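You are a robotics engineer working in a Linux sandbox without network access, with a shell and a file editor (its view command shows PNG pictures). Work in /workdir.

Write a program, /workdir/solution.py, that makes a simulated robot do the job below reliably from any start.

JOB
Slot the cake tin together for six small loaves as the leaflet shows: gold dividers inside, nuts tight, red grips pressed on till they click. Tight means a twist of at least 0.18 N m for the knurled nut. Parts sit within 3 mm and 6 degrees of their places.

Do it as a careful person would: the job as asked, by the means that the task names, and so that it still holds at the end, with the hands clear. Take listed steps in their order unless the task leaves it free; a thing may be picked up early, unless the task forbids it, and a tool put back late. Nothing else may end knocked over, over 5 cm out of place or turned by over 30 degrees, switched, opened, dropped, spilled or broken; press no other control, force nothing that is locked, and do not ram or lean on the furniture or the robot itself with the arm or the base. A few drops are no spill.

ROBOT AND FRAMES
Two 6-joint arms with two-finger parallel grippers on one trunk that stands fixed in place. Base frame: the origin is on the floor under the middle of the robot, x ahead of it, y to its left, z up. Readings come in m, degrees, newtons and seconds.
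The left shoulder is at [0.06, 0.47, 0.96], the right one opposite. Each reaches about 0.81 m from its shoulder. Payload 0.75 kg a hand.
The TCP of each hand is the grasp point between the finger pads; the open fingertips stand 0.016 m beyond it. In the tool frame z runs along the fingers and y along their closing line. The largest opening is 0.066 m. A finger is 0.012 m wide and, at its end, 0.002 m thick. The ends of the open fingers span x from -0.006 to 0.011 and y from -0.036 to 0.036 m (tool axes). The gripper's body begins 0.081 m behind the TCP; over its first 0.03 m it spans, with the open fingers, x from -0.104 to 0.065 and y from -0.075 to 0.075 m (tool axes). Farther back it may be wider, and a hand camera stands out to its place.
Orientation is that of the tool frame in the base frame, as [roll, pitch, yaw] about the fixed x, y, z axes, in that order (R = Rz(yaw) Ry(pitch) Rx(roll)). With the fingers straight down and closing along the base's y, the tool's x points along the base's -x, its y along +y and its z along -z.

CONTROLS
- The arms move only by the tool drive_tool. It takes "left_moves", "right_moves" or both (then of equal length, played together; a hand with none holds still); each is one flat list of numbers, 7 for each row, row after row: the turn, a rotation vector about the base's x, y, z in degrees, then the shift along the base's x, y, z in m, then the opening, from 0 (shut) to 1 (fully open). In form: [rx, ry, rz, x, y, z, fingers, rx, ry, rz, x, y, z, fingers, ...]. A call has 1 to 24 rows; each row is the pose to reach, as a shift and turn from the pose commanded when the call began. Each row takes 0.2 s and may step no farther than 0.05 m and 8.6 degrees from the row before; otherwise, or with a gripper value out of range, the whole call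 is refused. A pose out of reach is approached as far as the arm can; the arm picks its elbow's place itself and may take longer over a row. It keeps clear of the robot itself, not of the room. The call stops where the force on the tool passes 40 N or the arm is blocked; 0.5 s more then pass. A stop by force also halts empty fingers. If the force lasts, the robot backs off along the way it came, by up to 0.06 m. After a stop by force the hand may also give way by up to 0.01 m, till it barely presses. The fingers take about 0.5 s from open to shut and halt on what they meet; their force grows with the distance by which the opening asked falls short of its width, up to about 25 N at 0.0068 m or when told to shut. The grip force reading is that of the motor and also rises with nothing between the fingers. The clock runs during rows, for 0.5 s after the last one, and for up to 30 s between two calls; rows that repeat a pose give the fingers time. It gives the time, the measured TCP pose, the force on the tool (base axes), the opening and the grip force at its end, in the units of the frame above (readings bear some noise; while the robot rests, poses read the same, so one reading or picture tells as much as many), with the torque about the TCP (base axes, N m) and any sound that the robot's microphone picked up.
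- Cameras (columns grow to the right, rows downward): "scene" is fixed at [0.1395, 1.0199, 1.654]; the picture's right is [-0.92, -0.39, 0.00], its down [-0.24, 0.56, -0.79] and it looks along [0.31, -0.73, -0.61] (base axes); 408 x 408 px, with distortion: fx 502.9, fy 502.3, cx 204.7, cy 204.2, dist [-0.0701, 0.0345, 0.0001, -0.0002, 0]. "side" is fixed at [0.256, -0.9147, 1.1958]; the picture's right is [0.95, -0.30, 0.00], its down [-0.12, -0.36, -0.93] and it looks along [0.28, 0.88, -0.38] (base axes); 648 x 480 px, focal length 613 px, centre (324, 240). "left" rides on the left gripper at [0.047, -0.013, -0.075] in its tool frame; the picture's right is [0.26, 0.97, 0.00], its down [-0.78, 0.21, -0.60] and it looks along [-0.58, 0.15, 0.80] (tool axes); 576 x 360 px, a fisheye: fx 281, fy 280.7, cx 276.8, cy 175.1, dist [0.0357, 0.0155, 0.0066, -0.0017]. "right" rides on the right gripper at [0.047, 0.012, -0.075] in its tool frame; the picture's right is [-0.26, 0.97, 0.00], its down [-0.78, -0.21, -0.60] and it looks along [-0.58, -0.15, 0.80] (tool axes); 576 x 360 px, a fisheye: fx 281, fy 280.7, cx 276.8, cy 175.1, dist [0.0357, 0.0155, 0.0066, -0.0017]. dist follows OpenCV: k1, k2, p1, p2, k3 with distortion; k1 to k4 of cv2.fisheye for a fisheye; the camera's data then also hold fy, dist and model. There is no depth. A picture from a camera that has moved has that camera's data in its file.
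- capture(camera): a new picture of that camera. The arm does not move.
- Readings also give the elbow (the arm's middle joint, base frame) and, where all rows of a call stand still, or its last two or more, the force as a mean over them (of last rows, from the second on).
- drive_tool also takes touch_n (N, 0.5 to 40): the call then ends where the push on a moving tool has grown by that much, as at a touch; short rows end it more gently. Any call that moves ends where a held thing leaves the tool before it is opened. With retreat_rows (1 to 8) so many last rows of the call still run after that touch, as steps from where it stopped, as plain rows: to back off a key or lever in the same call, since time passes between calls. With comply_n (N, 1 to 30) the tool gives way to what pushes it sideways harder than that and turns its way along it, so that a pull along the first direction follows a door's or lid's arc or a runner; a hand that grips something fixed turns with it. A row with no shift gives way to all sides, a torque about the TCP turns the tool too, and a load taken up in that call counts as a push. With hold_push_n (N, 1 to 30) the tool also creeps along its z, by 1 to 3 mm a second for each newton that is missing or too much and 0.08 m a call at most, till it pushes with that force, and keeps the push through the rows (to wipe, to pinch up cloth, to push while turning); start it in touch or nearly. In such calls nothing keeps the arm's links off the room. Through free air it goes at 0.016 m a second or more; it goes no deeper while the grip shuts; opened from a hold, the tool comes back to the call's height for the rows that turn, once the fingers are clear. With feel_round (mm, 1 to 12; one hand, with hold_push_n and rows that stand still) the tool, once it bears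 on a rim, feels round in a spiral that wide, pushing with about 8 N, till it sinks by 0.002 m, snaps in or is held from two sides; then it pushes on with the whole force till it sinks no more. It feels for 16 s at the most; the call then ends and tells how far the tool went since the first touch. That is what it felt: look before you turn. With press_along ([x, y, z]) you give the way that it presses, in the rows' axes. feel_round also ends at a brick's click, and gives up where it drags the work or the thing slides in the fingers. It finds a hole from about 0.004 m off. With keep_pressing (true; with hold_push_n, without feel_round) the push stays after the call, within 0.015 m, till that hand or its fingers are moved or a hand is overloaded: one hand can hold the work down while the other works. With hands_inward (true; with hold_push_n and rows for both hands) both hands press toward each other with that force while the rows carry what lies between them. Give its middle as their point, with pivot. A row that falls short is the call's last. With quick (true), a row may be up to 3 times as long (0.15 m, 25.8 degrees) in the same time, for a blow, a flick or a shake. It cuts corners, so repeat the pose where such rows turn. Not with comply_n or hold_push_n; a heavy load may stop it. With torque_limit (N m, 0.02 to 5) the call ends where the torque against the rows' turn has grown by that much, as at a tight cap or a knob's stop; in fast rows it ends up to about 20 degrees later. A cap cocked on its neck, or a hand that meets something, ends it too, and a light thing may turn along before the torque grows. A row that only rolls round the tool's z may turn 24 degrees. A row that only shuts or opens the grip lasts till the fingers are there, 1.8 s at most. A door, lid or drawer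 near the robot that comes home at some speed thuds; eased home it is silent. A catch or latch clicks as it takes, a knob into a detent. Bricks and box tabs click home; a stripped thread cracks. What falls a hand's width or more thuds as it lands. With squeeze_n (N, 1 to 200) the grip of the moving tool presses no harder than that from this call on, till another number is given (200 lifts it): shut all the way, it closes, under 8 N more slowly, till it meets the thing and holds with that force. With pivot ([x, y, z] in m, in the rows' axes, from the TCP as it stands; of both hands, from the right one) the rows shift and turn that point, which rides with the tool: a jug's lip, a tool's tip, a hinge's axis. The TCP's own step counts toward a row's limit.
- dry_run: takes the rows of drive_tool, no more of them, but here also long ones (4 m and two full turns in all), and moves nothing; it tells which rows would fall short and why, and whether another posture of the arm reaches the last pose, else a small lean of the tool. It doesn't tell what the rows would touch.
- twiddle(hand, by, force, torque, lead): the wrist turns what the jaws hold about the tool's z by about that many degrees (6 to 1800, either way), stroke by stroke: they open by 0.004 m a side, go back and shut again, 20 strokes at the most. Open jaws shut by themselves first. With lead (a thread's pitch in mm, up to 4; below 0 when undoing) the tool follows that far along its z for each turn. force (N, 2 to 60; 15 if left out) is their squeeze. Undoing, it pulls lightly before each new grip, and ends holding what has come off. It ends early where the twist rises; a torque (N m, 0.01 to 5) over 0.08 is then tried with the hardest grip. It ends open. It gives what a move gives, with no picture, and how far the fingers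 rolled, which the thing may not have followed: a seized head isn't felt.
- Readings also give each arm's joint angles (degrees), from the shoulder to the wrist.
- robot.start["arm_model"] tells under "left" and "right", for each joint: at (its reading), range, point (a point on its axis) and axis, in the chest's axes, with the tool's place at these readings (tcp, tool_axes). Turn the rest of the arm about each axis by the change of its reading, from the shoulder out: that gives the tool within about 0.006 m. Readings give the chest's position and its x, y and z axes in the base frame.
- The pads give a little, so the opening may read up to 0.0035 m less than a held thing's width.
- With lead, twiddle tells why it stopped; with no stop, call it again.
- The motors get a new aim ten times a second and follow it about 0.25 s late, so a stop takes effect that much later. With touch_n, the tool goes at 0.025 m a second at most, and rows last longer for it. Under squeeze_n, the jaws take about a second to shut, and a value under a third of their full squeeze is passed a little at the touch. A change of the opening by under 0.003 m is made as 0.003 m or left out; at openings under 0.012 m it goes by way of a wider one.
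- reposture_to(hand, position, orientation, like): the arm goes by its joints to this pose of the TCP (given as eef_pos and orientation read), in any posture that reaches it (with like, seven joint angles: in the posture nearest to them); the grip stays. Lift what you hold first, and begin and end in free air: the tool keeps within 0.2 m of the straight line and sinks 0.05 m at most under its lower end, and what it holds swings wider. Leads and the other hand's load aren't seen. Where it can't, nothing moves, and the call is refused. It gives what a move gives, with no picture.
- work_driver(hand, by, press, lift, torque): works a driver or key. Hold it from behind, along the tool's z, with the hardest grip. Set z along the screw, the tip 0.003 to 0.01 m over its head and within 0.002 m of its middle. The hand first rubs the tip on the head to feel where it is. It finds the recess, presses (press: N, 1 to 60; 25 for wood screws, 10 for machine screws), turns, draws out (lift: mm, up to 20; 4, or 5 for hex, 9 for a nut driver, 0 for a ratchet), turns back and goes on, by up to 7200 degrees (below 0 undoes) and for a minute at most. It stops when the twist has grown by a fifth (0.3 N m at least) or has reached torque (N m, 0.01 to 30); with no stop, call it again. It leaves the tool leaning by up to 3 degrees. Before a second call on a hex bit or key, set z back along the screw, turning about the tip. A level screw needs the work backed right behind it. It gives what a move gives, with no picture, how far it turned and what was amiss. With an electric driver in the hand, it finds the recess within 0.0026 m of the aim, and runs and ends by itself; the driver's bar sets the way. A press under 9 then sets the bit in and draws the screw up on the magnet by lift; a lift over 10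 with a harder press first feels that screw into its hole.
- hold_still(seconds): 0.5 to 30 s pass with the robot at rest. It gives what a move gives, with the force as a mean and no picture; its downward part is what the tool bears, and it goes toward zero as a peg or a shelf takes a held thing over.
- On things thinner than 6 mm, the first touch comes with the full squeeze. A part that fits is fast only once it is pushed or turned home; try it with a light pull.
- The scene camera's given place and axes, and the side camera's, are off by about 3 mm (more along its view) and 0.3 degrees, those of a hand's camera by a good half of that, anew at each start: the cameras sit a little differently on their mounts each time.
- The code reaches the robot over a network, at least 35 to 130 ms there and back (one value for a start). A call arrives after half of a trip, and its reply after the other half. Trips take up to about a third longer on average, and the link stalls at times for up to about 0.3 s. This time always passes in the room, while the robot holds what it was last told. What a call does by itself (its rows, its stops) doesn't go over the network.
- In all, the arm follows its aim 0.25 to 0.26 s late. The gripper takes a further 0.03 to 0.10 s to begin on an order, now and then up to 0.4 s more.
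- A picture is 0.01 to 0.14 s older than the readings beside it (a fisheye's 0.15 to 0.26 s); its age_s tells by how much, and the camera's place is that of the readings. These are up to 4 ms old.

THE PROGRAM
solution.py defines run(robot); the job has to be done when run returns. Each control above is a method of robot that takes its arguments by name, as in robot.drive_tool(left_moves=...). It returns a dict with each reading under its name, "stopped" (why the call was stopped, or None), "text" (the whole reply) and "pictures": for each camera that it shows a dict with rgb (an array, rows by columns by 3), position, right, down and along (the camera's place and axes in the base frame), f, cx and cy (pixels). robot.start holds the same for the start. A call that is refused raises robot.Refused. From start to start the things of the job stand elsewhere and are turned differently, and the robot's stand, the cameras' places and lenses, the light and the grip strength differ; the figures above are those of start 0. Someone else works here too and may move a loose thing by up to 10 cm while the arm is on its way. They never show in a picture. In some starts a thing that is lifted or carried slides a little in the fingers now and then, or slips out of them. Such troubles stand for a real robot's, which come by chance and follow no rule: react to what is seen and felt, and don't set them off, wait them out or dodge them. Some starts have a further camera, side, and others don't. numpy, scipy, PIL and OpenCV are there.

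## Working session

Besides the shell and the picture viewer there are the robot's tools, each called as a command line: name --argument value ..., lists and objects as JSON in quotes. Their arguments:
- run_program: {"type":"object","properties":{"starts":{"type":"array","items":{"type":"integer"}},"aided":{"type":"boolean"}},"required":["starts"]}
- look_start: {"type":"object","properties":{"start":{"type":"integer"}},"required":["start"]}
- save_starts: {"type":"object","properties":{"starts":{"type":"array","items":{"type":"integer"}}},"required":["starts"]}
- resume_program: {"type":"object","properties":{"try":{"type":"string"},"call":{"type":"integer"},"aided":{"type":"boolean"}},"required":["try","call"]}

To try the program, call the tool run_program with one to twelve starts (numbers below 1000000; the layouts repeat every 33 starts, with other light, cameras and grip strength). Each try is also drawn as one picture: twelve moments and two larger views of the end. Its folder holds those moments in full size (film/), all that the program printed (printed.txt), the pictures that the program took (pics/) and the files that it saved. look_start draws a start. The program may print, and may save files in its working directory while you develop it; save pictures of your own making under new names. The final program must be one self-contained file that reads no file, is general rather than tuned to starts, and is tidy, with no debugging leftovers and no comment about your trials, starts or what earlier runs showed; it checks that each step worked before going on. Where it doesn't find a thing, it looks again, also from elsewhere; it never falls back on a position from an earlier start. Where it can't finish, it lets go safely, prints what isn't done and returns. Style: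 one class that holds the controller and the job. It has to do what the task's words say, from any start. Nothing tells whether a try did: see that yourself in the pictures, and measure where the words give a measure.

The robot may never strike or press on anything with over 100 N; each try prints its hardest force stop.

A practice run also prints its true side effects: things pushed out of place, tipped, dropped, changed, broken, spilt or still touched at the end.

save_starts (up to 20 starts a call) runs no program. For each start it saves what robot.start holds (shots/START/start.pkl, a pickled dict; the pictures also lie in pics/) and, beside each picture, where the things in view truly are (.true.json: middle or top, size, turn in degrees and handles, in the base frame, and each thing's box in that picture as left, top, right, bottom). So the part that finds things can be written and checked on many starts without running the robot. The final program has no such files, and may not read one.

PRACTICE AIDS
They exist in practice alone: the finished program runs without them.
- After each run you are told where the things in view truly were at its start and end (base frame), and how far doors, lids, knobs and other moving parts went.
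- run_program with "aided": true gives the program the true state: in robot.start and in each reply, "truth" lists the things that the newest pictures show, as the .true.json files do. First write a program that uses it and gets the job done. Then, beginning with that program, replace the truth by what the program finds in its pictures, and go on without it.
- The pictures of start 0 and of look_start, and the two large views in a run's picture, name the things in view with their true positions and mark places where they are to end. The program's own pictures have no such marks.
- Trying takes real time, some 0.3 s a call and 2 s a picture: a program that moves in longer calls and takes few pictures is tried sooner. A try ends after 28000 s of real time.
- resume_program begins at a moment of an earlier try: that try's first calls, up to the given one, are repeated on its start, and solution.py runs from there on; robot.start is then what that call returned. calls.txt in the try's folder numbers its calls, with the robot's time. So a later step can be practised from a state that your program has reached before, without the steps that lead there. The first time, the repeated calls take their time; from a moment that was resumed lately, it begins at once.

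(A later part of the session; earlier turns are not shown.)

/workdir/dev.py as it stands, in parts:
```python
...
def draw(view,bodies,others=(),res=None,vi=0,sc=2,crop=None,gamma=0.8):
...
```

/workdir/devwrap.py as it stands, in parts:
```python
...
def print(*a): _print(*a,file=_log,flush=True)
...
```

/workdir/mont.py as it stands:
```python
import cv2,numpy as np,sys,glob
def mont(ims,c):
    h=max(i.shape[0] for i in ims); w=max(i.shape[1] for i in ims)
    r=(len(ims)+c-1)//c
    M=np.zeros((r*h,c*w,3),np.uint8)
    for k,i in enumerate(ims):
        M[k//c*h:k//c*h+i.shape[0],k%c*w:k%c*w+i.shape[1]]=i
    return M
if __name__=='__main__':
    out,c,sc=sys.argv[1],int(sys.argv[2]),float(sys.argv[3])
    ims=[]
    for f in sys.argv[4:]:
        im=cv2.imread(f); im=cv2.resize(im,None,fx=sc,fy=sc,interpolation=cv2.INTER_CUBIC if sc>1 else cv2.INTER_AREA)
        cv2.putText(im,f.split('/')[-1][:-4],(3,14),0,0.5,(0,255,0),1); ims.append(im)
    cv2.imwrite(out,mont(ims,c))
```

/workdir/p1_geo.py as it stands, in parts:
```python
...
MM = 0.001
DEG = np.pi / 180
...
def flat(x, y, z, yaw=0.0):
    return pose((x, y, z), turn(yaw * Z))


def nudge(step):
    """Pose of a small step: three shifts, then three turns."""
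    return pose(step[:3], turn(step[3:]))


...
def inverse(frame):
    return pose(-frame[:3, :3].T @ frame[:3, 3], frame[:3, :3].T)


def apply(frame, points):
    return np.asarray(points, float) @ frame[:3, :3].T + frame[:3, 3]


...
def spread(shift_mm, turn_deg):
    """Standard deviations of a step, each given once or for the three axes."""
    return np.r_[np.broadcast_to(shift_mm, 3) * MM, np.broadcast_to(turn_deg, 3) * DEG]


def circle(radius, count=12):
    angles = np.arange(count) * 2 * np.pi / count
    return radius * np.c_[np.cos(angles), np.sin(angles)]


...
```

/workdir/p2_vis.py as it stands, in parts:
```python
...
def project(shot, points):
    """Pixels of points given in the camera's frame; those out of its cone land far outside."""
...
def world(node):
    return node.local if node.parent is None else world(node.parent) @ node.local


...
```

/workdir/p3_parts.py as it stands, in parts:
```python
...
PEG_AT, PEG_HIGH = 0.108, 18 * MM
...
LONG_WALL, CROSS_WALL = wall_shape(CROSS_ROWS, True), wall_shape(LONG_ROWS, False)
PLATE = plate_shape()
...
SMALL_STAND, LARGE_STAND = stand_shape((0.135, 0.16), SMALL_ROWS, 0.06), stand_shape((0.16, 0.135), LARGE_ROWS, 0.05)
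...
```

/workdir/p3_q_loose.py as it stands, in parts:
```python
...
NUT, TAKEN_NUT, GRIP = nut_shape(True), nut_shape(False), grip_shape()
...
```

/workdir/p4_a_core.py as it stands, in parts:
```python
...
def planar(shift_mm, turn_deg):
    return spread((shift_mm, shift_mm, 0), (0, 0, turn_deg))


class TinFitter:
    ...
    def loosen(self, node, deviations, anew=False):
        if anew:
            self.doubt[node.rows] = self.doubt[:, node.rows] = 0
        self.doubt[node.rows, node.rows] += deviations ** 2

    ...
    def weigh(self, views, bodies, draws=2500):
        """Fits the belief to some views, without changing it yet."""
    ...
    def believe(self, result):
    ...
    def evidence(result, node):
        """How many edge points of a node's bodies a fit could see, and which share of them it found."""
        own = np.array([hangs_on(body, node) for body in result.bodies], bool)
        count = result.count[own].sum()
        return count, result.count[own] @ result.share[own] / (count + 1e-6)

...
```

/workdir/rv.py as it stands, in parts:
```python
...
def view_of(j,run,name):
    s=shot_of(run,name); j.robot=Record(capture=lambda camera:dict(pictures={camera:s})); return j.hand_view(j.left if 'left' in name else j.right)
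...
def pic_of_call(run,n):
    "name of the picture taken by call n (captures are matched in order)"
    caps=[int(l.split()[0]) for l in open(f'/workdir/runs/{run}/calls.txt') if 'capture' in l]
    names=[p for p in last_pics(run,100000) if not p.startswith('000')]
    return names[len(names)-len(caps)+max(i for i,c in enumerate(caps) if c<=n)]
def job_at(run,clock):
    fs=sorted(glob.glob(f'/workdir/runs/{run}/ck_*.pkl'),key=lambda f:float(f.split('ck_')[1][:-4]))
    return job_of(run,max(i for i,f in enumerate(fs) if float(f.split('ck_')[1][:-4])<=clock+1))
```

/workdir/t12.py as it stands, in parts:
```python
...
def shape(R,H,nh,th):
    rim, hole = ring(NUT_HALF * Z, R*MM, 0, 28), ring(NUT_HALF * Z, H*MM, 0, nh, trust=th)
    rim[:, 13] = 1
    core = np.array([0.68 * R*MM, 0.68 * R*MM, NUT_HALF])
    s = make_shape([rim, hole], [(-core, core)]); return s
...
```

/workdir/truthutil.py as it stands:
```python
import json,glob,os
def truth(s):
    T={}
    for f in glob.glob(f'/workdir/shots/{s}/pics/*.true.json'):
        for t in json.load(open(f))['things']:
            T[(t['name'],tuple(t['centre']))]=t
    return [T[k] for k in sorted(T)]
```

View /workdir/v/a.png

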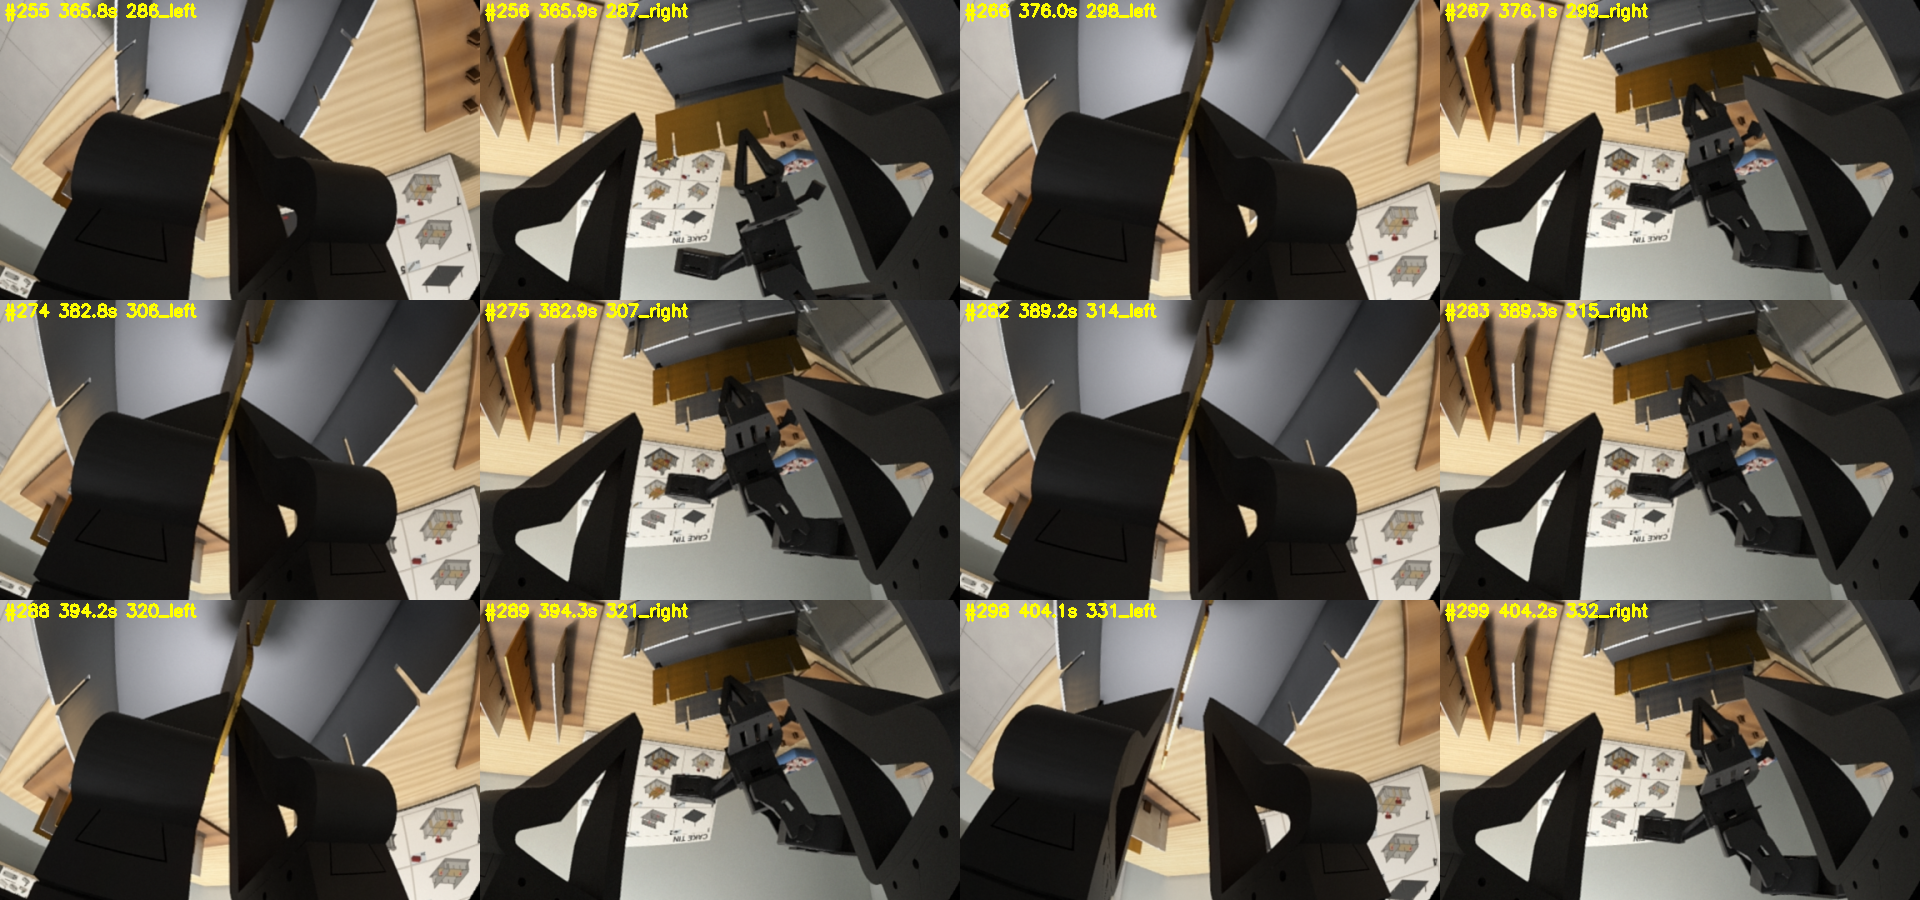

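```bash
cd /workdir && cat >> rv.py <<'EOF'
def relink(j):
    for n in j.bodies+j.loose: n.shape=next(k for k in (PLATE,LONG_WALL,CROSS_WALL,SMALL_STAND,LARGE_STAND,NUT,TAKEN_NUT,GRIP) if k.lines.shape==n.shape.lines.shape and k.boxes.shape==n.shape.boxes.shape)
    return j
def ck_of(run,index,k=0):
    L=[l.split() for l in open(f'/workdir/runs/{run}/log.txt') if l.startswith('== checkpoint %d '%index)]
    if not L: return None,None
    return relink(job_at(run,float(L[k][-1][2:]))),int(L[k][4])
def pics_before(run,call,n=2):
    caps=[int(l.split()[0]) for l in open(f'/workdir/runs/{run}/calls.txt') if 'capture' in l]
    return [pic_of_call(run,c) for c in caps if c<call][-n:]
EOF
cat > t17.py <<'EOF'
from rv import *
np.set_printoptions(precision=1,suppress=True,linewidth=200)
for run in sorted(os.path.basename(r) for r in glob.glob('runs/04[35]_start*')):
  for index in (3,4):
    j,call=ck_of(run,index)
    if j is None: continue
    wall=[w for w in j.small.walls if w.gold==(index==4)][0]
    names=pics_before(run,call); j.left.gap=0.016; j.right.gap=0.066
    V=[view_of(j,run,n) for n in names]; V=[view_of(j,run,n) for n in names]
    line=[l for l in open(f'runs/{run}/log.txt') if 'seat err' in l and int(l.split('#')[1].split()[0])<=call][-1]
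    out=[]
    for dev in (((1.5,0.6,1.5),(1,0.7,0.3)),((2,3,1.5),(3,0.7,1))):
        wall.local=wall.seat.copy(); j.loosen(wall,spread(*dev),anew=True); j.loosen(j.plate,planar(0.4,0.1))
        r=j.weigh(V,j.bodies,6000); s=(r.gain@r.state)[wall.rows]; F=nudge(s)
        out.append('%s feet %s ev %d %.2f'%(s/spread(1,1),apply(F,[(-PEG_AT,0,0.007),(PEG_AT,0,0.007)])[:,1]/MM,*j.evidence(r,wall)))
    print(run[4:],index,line.split()[-1],out[0].split('feet')[1],'|',out[1])
EOF
python t17.py
```

```text
start1 3 t0  [-0.   0.1] ev 127 0.68 | [-0.3 -0.  -0.7 -0.2 -0.   0.1] feet [-0.1  0.2] ev 127 0.68
start1 4 t0  [-0.1 -0.3] ev 124 0.85 | [-0.8 -0.1 -0.2  0.5 -0.  -0.1] feet [-0.1 -0.3] ev 124 0.85
start12 3 t0  [ 0.  -0.3] ev 138 0.70 | [-0.4 -0.1 -0.5  0.1 -0.2 -0.1] feet [ 0.1 -0.3] ev 138 0.70
start12 4 t0  [0.4 0.1] ev 114 0.84 | [-0.7  0.4 -0.3  0.2 -0.1 -0.2] feet [0.6 0. ] ev 114 0.85
start13 3 t0  [-1.  -0.9] ev 146 0.70 | [ 0.4 -1.4 -0.7 -0.8 -0.1  0.2] feet [-1.6 -1. ] ev 148 0.69
start13 4 t0  [-0.1  0.1] ev 149 0.83 | [-1.   0.  -0.3  0.2 -0.   0.1] feet [-0.1  0.1] ev 149 0.83
start29 3 t0  [-0.1  0.2] ev 120 0.75 | [-1.   0.  -0.9 -0.1 -0.1  0.1] feet [-0.2  0.3] ev 120 0.75
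start29 4 t0  [-0.2 -0.4] ev 123 0.87 | [ 0.3 -0.3 -0.4  0.3 -0.  -0.1] feet [-0.2 -0.5] ev 123 0.87
start3 3 t0  [-0.2 -0.1] ev 138 0.76 | [ 0.2 -0.2 -1.3 -0.1 -0.3  0.1] feet [-0.3 -0.1] ev 138 0.76
start3 4 t0  [-0.1 -0.3] ev 119 0.88 | [ 0.1 -0.2 -0.9  0.1 -0.2 -0. ] feet [-0.2 -0.3] ev 118 0.88
start7 3 t2  [-0.5 -0.4] ev 124 0.66 | [-0.4  2.8 -0.2  5.   0.   0.1] feet [1.9 2.4] ev 142 0.77
start7 4 t0  [0.9 1.2] ev 127 0.82 | [-0.8  1.4 -0.7  0.2  0.  -0. ] feet [1.5 1.3] ev 127 0.82
start35 3 t4  [0. 0.] ev 136 0.64 | [-0.2  2.3 -0.5  5.7  0.1  0.2] feet [1.1 2.1] ev 134 0.83
start35 4 t0  [-0. -0.] ev 115 0.87 | [ 1.  -0.  -0.6  0.1 -0.1 -0. ] feet [-0. -0.] ev 115 0.87
start37 3 t0  [0.3 0.4] ev 170 0.78 | [-0.5  0.5 -0.7  0.3 -0.1  0. ] feet [0.4 0.5] ev 171 0.78
start37 4 t0  [-0.1 -0.4] ev 119 0.86 | [ 0.2 -0.3 -0.3  0.2 -0.1 -0.1] feet [-0.1 -0.4] ev 119 0.86
start38 3 t4  [-0.8 -0.7] ev 92 0.71 | [-0.9 -1.2  1.4  4.5 -0.3 -0.3] feet [-1.3 -2.3] ev 116 0.74
start38 4 t6  [-0.1  0.3] ev 113 0.67 | [ 0.9 -1.   1.4  5.8 -0.4 -0.4] feet [-0.9 -2.5] ev 111 0.79
start41 3 t0  [-0.2  0.2] ev 126 0.77 | [ 0.5 -0.1 -0.9 -0.3  0.   0.2] feet [-0.4  0.3] ev 126 0.77
start41 4 t0  [-0.  0.] ev 128 0.87 | [-0.2  0.  -0.3  0.2 -0.1  0. ] feet [-0.  0.] ev 129 0.87
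start42 3 t0  [-0.4 -0.5] ev 134 0.76 | [ 0.6 -0.6 -0.9 -0.3 -0.3  0. ] feet [-0.6 -0.6] ev 134 0.76
start42 4 t0  [-0.  0.] ev 119 0.85 | [-0.3  0.1 -0.1  0.4 -0.1  0. ] feet [-0.  0.] ev 119 0.85
start49 3 t0  [-0.3  0.3] ev 122 0.80 | [ 1.  -0.1 -0.4  0.   0.1  0.2] feet [-0.5  0.4] ev 122 0.80
start49 4 t0  [-0.9 -0.5] ev 144 0.66 | [-0.1 -2.4 -1.1 -0.9 -0.5 -0.7] feet [-1.  -3.6] ev 141 0.70
start52 3 t0  [-0.3  0.1] ev 142 0.74 | [ 0.9 -0.2 -0.8 -0.5  0.   0.2] feet [-0.5  0.2] ev 142 0.74
start52 4 t0  [0.2 0.2] ev 133 0.85 | [-1.1  0.2 -0.5  0.2  0.  -0. ] feet [0.3 0.2] ev 133 0.85
start55 3 t0  [ 0.1 -0.1] ev 147 0.71 | [-0.6  0.2  0.1  0.5 -0.2 -0.1] feet [ 0.3 -0.1] ev 147 0.71
start55 4 t0  [-0.8 -1. ] ev 138 0.85 | [-1.4 -1.2 -0.3 -0.1 -0.1 -0. ] feet [-1.1 -1.2] ev 138 0.85
start61 3 t0  [-0.8 -0.6] ev 137 0.75 | [-0.  -1.  -0.7 -0.3 -0.1  0.1] feet [-1.2 -0.7] ev 137 0.75
start61 4 t0  [ 0.3 -0.4] ev 141 0.86 | [ 2.9  0.  -0.3  0.3 -0.  -0.2] feet [ 0.4 -0.5] ev 141 0.86
start64 3 t0  [-0.4 -0.5] ev 139 0.74 | [ 1.9 -0.7 -0.9 -0.1 -0.  -0. ] feet [-0.6 -0.7] ev 138 0.73
start64 4 t0  [ 0.1 -0.5] ev 142 0.85 | [ 1.2 -0.2 -0.4  0.  -0.1 -0.2] feet [ 0.2 -0.6] ev 142 0.84
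```

```bash
cd /workdir && cat > t17.py <<'EOF'
from rv import *
np.set_printoptions(precision=1,suppress=True,linewidth=200)
for run in sorted(os.path.basename(r) for r in glob.glob('runs/04[35]_start*')):
  for index in (3,4):
    if int(run.split('start')[1]) not in (49,7,35,38,13,55,61): continue
    j,call=ck_of(run,index)
    if j is None: continue
    wall=[w for w in j.small.walls if w.gold==(index==4)][0]
    names=pics_before(run,call); j.left.gap=0.016; j.right.gap=0.066
    V=[view_of(j,run,n) for n in names]; V=[view_of(j,run,n) for n in names]
    line=[l for l in open(f'runs/{run}/log.txt') if 'seat err' in l and int(l.split('#')[1].split()[0])<=call][-1]
    out=[]; j.loosen(j.plate,planar(0.4,0.1)); t=time.time()
    for a,b in ((0,0),(0,1),(0,-1),(1,0),(-1,0),(1,1),(-1,-1)):
        wall.local=wall.seat@flat(0,(a+b)*3.25*MM,0,(b-a)*6.5*MM/2/PEG_AT); j.loosen(wall,spread((2,0.5,1.5),(3,0.7,0.15)),anew=True)
        r=j.weigh(V,j.bodies,3000); s=(r.gain@r.state)[wall.rows]
        out.append((r.merit,j.evidence(r,wall)[1],s[3]/DEG))
    print(run[4:],index,line.split()[-1],' | '.join('%.0f %.2f r%.0f'%(m-out[0][0],e,r) for m,e,r in out),'%.0fs'%(time.time()-t))
EOF
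python t17.py
```

```text
start13 3 t0 0 0.69 r-0 | -23 0.55 r3 | -20 0.59 r-0 | -24 0.58 r2 | -10 0.61 r-1 | 0 0.74 r7 | -15 0.60 r-2 7s
start13 4 t0 0 0.83 r0 | -50 0.64 r-0 | -39 0.61 r1 | -39 0.67 r1 | -28 0.68 r2 | -44 0.60 r7 | -29 0.60 r-5 5s
start7 3 t2 0 0.55 r0 | -13 0.63 r5 | -9 0.54 r-0 | -6 0.61 r4 | 5 0.58 r0 | -3 0.58 r6 | -6 0.54 r-1 6s
start7 4 t0 0 0.82 r0 | -16 0.68 r1 | -35 0.60 r1 | -20 0.73 r1 | -26 0.69 r1 | -35 0.63 r2 | -29 0.58 r-6 4s
start35 3 t4 0 0.65 r2 | -17 0.66 r5 | -17 0.58 r0 | -14 0.58 r4 | -6 0.65 r1 | -31 0.47 r8 | 4 0.66 r-1 6s
start35 4 t0 0 0.87 r0 | -30 0.62 r1 | -33 0.68 r0 | -36 0.66 r1 | -27 0.74 r0 | -28 0.70 r4 | -42 0.62 r1 5s
start38 3 t4 0 0.74 r5 | -9 0.69 r6 | -17 0.59 r-1 | -20 0.56 r3 | -9 0.60 r2 | -5 0.77 r6 | -7 0.61 r-1 6s
start38 4 t6 0 0.86 r6 | -28 0.60 r4 | -20 0.69 r3 | -29 0.79 r6 | -22 0.65 r5 | -42 0.68 r7 | -19 0.61 r-0 7s
start49 3 t0 0 0.80 r0 | -29 0.58 r1 | -32 0.63 r-1 | -29 0.65 r0 | -21 0.63 r-0 | 2 0.73 r6 | -23 0.62 r-5 6s
start49 4 t0 0 0.64 r0 | -20 0.62 r3 | -0 0.72 r1 | -11 0.62 r3 | 4 0.68 r1 | -32 0.60 r6 | -5 0.71 r0 6s
start55 3 t0 0 0.70 r0 | -27 0.60 r1 | -30 0.58 r1 | -24 0.62 r1 | -23 0.58 r0 | -7 0.75 r7 | -12 0.62 r-5 7s
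start55 4 t0 0 0.85 r0 | -32 0.66 r1 | -26 0.67 r0 | -36 0.65 r1 | -22 0.68 r0 | -17 0.75 r7 | -16 0.68 r-6 7s
start61 3 t0 0 0.75 r-0 | -37 0.56 r1 | -23 0.62 r-0 | -30 0.61 r1 | -17 0.62 r-0 | -29 0.68 r6 | -35 0.53 r-0 6s
start61 4 t0 0 0.86 r0 | -53 0.61 r1 | -35 0.64 r1 | -40 0.65 r0 | -25 0.71 r2 | -78 0.41 r4 | -49 0.60 r1 6s
```

```bash
cd /workdir && cat > t18.py <<'EOF'
from rv import *
run='045_start49'; j,call=ck_of(run,4); names=pics_before(run,call); j.left.gap=0.016; j.right.gap=0.066
V=[view_of(j,run,n) for n in names]; V=[view_of(j,run,n) for n in names]
r=j.weigh(V,j.bodies,3000); j.believe(r)
ims=[draw(v,j.bodies,sc=3,crop=(130,0,440,230),gamma=0.55) for v in V]
for v,im in zip(V,ims):
    for b in PLATE.boxes[1:]:
        p=project(v.shot,apply(inverse(world(v.node))@j.plate.local,np.array([np.r_[b.mean(0)[:2],b[1,2]]])))[0]
        cv2.circle(im,(int((p[0]+.5-130)*3),int((p[1]+.5)*3)),3,(0,0,255),-1)
cv2.imwrite('v/a.png',np.hstack(ims))
EOF
python t18.py
```

```text
(no output)
```

View /workdir/v/a.png

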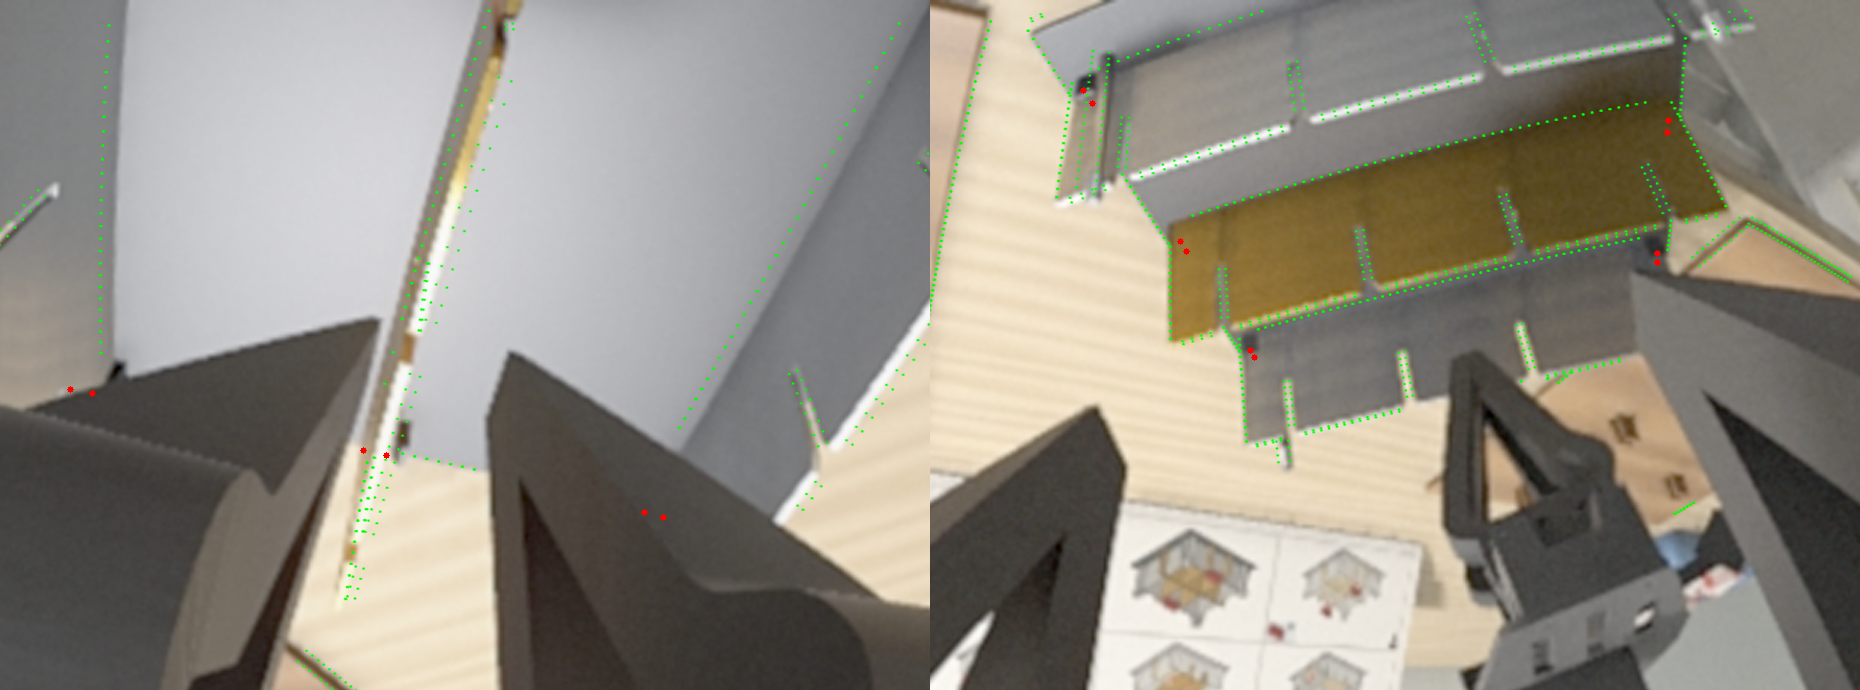

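```bash
cd /workdir && ls && cat p4_e_walls.py
```

```text
an1.py
an2.py
an3.py
bak7
bak8
base0.py
bundle0.pkl
data.py
dev.py
devwrap.py
e1.py
e2.py
e3.py
e4.py
ed.py
exp.py
exp_fric.py
faults
fit_finger.py
kin.py
lp.py
m1.py
m2.py
mk.sh
mock.py
mont.py
o1.txt
o2.txt
p1_geo.py
p2_vis.py
p2_w_sweep.py
p3_parts.py
p3_q_loose.py
p3_r_hand.py
p3_s_arm.py
p4_a_core.py
p4_b_survey.py
p4_c_loose.py
p4_d_tin.py
p4_e_walls.py
p4_f_nuts.py
p4_g_grips.py
p4_h_job.py
p5_run.py
pc.py
pics
pk.py
plot.py
replay.py
runs
rv.py
s1.py
s2.py
s3.py
s4.py
s5.py
s6.py
s7.py
s8.py
shots
sim.py
simall.sh
solution.py
start0
t.py
t10.py
t11.py
t12.py
t13.py
t14.py
t15.py
t16.py
t17.py
t18.py
t2.py
t3.py
t4.py
t5.py
t6.py
t7.py
t8.py
t9.py
truthutil.py
v
x1.py
x2.py
x3.py
x4.py
x5.py
xc.py

    # ---- walls

    def wall_hold(self, arm, wall, frames, surroundings=()):
        """The best hold, in its own frame, of a wall that is to be at these poses, with these points around it."""
        crossing = wall.shape is CROSS_WALL
        choices = []
        for offset, lean, heading in product((-60, -45, -30, -18, 18, 30, 45) if crossing else (-60, -45, -15, 0, 15, 45),
                                             range(0, 41, 8), (0, np.pi)):
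            hold = flat(0, 0, 0, heading) @ pinch((offset * MM, 0, WALL_HIGH - 8 * MM), hand_axes(0, lean * DEG), 9 * MM)
            tools = [frame @ hold for frame in frames]
            strain = max(effort(arm, tool) for tool in tools + [shifted(tools[-1], 0.075 * Z), shifted(tools[0], 0.02 * Z)])
            swing = max(abs(wrap(yaw_of(frame) + heading - bearing(arm, frame[:3, 3]))) for frame in frames)
            cost = strain ** 2 + 10 * max(0, strain - 1) + (offset / 50) ** 2 + lean / 80 + swing / 5
            choices.append(Record(tool=hold, strain=strain, cost=cost, tools=tools))
        for choice in sorted(choices, key=lambda choice: choice.cost):
            if all(min(room(tool, WALL_OPENING, points, TABLE)) > 6 * MM for tool, points in zip(choice.tools, surroundings)):
                return choice
        raise RuntimeError("no room to hold a wall")

    def pinch_wall(self, arm, wall, goal, around_goal):
        """Shuts a hand on a wall's top edge, in a way that also suits the pose to which the wall is to go."""
        for _ in range(4):
            seen = world(wall)
            hold = self.wall_hold(arm, wall, [seen, goal], [self.obstacles(wall), around_goal]).tool
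            arm.opening = WALL_OPENING
            self.fly([(arm, shifted(seen @ hold, 0.05 * Z))])
            if self.confirm(wall.parent, arm) and apart(world(wall), seen)[0] < 0.015:
                if self.close_on([(arm, world(wall) @ hold)], 2 * MM):
                    return
                self.let_go(WALL_OPENING, arm, height=0.06)
                self.loosen(wall.parent, planar(3, 1))
        raise RuntimeError("can't get hold of a wall")

    def slide_stand(self, arm, stand, wall, shift):
        """Slides a stand over the table by one of its walls."""
        self.pinch_wall(arm, wall, shifted(world(wall), shift), self.backdrop)
        self.drag(arm, stand, shift, WALL_OPENING)

    def drag(self, arm, stand, shift, opening):
        """Shifts a stand on which a hand has shut, and lets go of it."""
        before, way, lead = arm.hand.local, unit(shift), length(shift) + 3 * MM
        for _ in range(4):
            self.drive({arm.side: self.route(arm, [shifted(before, lead * way)], 8 * MM)}, True)
            moved = (arm.hand.local - before)[:3, 3] * (1, 1, 0) - 2 * MM * way
            if (shift - moved) @ way < 3 * MM:
                break
            lead += 0.7 * (shift - moved) @ way
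        self.relax(arm)
        stand.local = shifted(stand.local, moved)
        self.loosen(stand, planar(4, 2))
        self.let_go(opening, arm, height=0.06)
        self.confirm(stand, arm)

    def return_stand(self, arm, stand):
        """Slides an empty stand back by one of its clips, if it has come far from where it stood."""
        arm.opening = OPEN
        self.fly([(arm, self.viewpoint(arm, stand.local[:3, 3], 0.3))], CARRY_HEIGHT)
        self.loosen(stand, planar(3, 1))
        self.confirm(stand, arm)
        for _ in range(4):
            seen = stand.local
            back = (stand.home - seen)[:3, 3]
            if length(back) < STAND_LEEWAY:
                return
            shift, headings = back - 0.02 * unit(back), yaw_of(seen) + np.array([0.5, -0.5]) * np.pi
            holds = [hold for clip in stand.shape.boxes[1:] for hold in self.holds_at(
                arm, apply(seen, clip.mean(0) + 3 * MM * Z), 5 * MM, CLIP_OPENING, headings, range(0, 41, 8), stand)]
            tool = min(holds, key=lambda hold: hold.cost + effort(arm, shifted(hold.tool, shift)) ** 2).tool
            arm.opening = CLIP_OPENING
            self.fly([(arm, shifted(tool, 0.06 * Z))])
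            self.confirm(stand, arm)
            if self.close_on([(arm, stand.local @ inverse(seen) @ tool)], CLIP_LONG):
                self.drag(arm, stand, shift, CLIP_OPENING)
            else:
                self.let_go(CLIP_OPENING, arm, height=0.06)
        raise RuntimeError(f"can't slide the {stand.name} back")

    def stand_slide(self, tin):
        """How far the small stand has to come nearer for the left hand to take its farthest wall."""
        wall = self.small.walls[-1]
        seat = facing(tin @ wall_seat(self.far_first(LONG_ROWS, False, tin)[0], False), yaw_of(world(wall)))
        for distance in (0, *np.arange(0.02, 0.11, 0.01)):
            shift = -distance * self.small.local[:3, 1]
            if self.wall_hold(self.left, wall, [shifted(world(wall), shift), seat]).strain < 0.97:
                break
        return shift

    @staticmethod
    def far_first(rows, crossing, tin):
        return sorted(rows, key=lambda row: -(tin @ wall_seat(row, crossing))[0, 3])

    def lift_wall(self, arm, wall):
        self.pinch_wall(arm, wall, self.plate.local @ wall.seat, self.obstacles(wall))
        frame = inverse(arm.hand.local) @ world(wall)
        # The pads have squared the wall up between them.
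        grasped = apply(inverse(frame), PAD) * (1, 0, 1)
        square = turn(np.cross(frame[:3, 1], np.sign(frame[1, 1]) * Y)) @ frame[:3, :3]
        self.hold(arm, wall, pose(PAD - square @ grasped, square))
        self.loosen(wall, spread(0, 0), anew=True)
        self.rise(0.03, arm, step=8 * MM)
        self.rise(0.06, arm, step=0.02)

    def find_in_hand(self, arm, view):
        """Finds a nut or a grip between the fingers, in the hand's own picture."""
        doubt = np.sqrt(np.diag(self.doubt)[arm.pad.rows])
        for slip in (2.5, 5):
            self.loosen(arm.pad, spread((slip, 0.25, slip), (0.3, slip, 0.3)), anew=True)
            result = self.weigh([view], [arm.held], 2000)
            if result.count.sum() > 8 and result.total > 0.4:
                arm.pad.local = arm.pad.local @ nudge((result.gain @ result.state)[arm.pad.rows])
                break
        self.loosen(arm.pad, doubt, anew=True)

    def see_held(self, arm, *watchers):
        """Looks how a held part sits in the fingers, allowing for more slip till it is found."""
        part = arm.held
        for attempt in range(3):
            if attempt:
                self.go([(arm, within_reach(arm, shifted(arm.hand.local, 8 * MM * Z) @ flat(0, 0, 0, 3 * DEG)))])
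            views = self.views(arm, *watchers)
            if part.name != "wall":
                self.find_in_hand(arm, views[0])
            for slip in (1, 3, 9) if part.name == "wall" else (1, 2):
                self.loosen(self.plate, planar(0.7, 0.2) * (slip if attempt else slip == 1))
                self.loosen(arm.pad, slip * spread((0.7, 0, 0.7), (0, 0.7, 0)))
                result = self.weigh(views, without(self.bodies, part) + [part], 1500 * slip)
                count, share = self.evidence(result, arm.pad)
                if count > 8 and share > (0.5 if watchers else 0.35) and self.evidence(result, self.plate)[1] > 0.4:
                    self.believe(result)
                    return
        raise RuntimeError(f"can't see the {part.name} in the hand")

    def tool_for(self, arm, seat):
        """The tool pose that brings the held part to a place on the plate."""
        return self.plate.local @ seat @ inverse(world(arm.held)) @ arm.hand.local

    def watch(self, watcher, target, tool, heading=None):
        """Takes a hand to where it sees the target and leaves room for the other hand at and above a tool pose."""
        watcher.opening = OPEN
        poses = [shifted(tool, rise * Z) for rise in (0, 0.06, 0.12)]
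        self.fly([(watcher, self.viewpoint(watcher, target, 0.27, heading, 45, poses))], CARRY_HEIGHT)

    def watch_wall(self, watcher, wall, tool):
        goal = self.plate.local @ wall.seat
        heading = yaw_of(facing(goal @ flat(0, 0, 0, np.pi / 2), bearing(watcher, goal[:3, 3])))
        self.watch(watcher, goal[:3, 3] + 0.06 * Z, tool, heading)

    def lower_wall(self, arm, wall):
        """Lowers the held wall into its seat, setting it straight before each narrow place. Returns the height left."""
        tool = self.tool_for(arm, wall.seat)
        self.watch_wall(self.other(arm), wall, tool)
        self.fly([(arm, shifted(tool, 0.098 * Z))], CARRY_HEIGHT)
        gates, blocks = [0.084, 0.074, 0.039] if wall.shape is CROSS_WALL else [0.084, 0.02], 0
        while blocks < len(FEELING):
            self.see_held(arm, self.other(arm))
            tool = self.tool_for(arm, wall.seat @ pose(FEELING[blocks]))
            height = gates.pop(0)
            self.go([(arm, within_reach(arm, shifted(tool, height * Z)))], 0.9 * MM, 0.012, rounds=4)
            if gates and gates[0] > 0.07:
                continue
            end = gates[0] + 4 * MM if gates else 0
            left = self.lower(arm, shifted(tool, end * Z))
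            if left < 4 * MM and not gates:
                return left
            if left >= 4 * MM:
                gates.insert(0, left + end + 6 * MM)
                blocks += 1
        raise RuntimeError("a wall doesn't go down into its place")

    def seat_error(self, wall):
        """Looks at a wall in the tin. Returns how far it stands off its place; the slots leave a cross wall only its height."""
        self.look(*self.arms)
        misses = apply(wall.local, wall.shape.points) - apply(wall.seat, wall.shape.points)
        misses[:, 2] = np.maximum(misses[:, 2], 0)
        return 0.8 * misses[:, 2].max() if wall.shape is CROSS_WALL else length(misses).max()

    def place_wall(self, arm, wall, row):
        seat = self.plate.local @ wall_seat(row, wall.shape is CROSS_WALL)
        wall.seat = inverse(self.plate.local) @ facing(seat, yaw_of(world(wall)))
        for attempt in range(4):
            if wall.parent is self.plate and self.seat_error(wall) < (2.5 + attempt / 4) * MM:
                wall.done = True
                return
            if arm.held is None:
                self.lift_wall(arm, wall)
            left = self.lower_wall(arm, wall)
            hang(wall, self.plate)
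            wall.local = wall.seat @ pose((inverse(wall.seat) @ wall.local)[:3, 3] * X)
            self.loosen(wall, spread((1.5, 0.6, 1.5 + max(0, left) / MM / 2), (1, 0.7, 0.3)), anew=True)
            if wall.shape is CROSS_WALL:
                self.loosen_walls(MM)
                for long_wall in self.small.walls:
                    self.loosen(long_wall, spread((0.5, 0.2, 0), (0.7, 0, 0)))
            self.let_go(0.016, arm, height=0.06)
        raise RuntimeError("a wall doesn't stay in its place")

    def place_walls(self, arm, stand, golden, rows):
        """Moves the silver or the gold walls of a stand into the tin, the far ones first."""
        walls = [wall for wall in stand.walls[::-1] if wall.gold == golden]
        for wall, row in zip(walls, self.far_first(rows, stand is self.large, self.plate.local)):
            if not wall.done:
                self.place_wall(arm, wall, row)

    def walls_offset(self):
        """Looks how far the slotted walls stand from the plate's middle, along the pegs' rows."""
        self.loosen_walls(1.5 * MM)
        self.look(*self.arms)
        return np.mean([apply(wall.local, WALL_HIGH / 2 * Z)[0] - wall.seat[0, 3] for wall in self.large.walls])

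    def centre_walls(self):
        """Slides the slotted walls to the plate's middle, as the pegs don't hold them there."""
        arm = self.right
        wall = min((wall for wall in self.large.walls if wall.gold), key=lambda wall: world(wall)[0, 3])
        tool = world(wall) @ self.wall_hold(arm, wall, [world(wall)] * 2).tool
        self.watch_wall(self.left, wall, tool)
        self.fly([(arm, shifted(tool, 0.06 * Z))])
        for attempt in range(4):
            if abs(self.walls_offset()) < (0.9 + attempt / 4) * MM:
                return
            self.pinch_wall(arm, wall, world(wall), self.backdrop)
            before, first = arm.hand.local, self.walls_offset()
            offset, lead = first, 0
            for _ in range(6):
                if offset * np.sign(first) < 0.4 * MM:
                    break
                lead -= offset + 0.3 * MM * np.sign(first)
                self.drive({arm.side: self.route(arm, [shifted(before, lead * self.plate.local[:3, 0])])}, True)
                offset = self.walls_offset()
            self.relax(arm)
            self.let_go(0.016, arm, height=0.06)
        raise RuntimeError("the walls don't stay in the plate's middle")
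```

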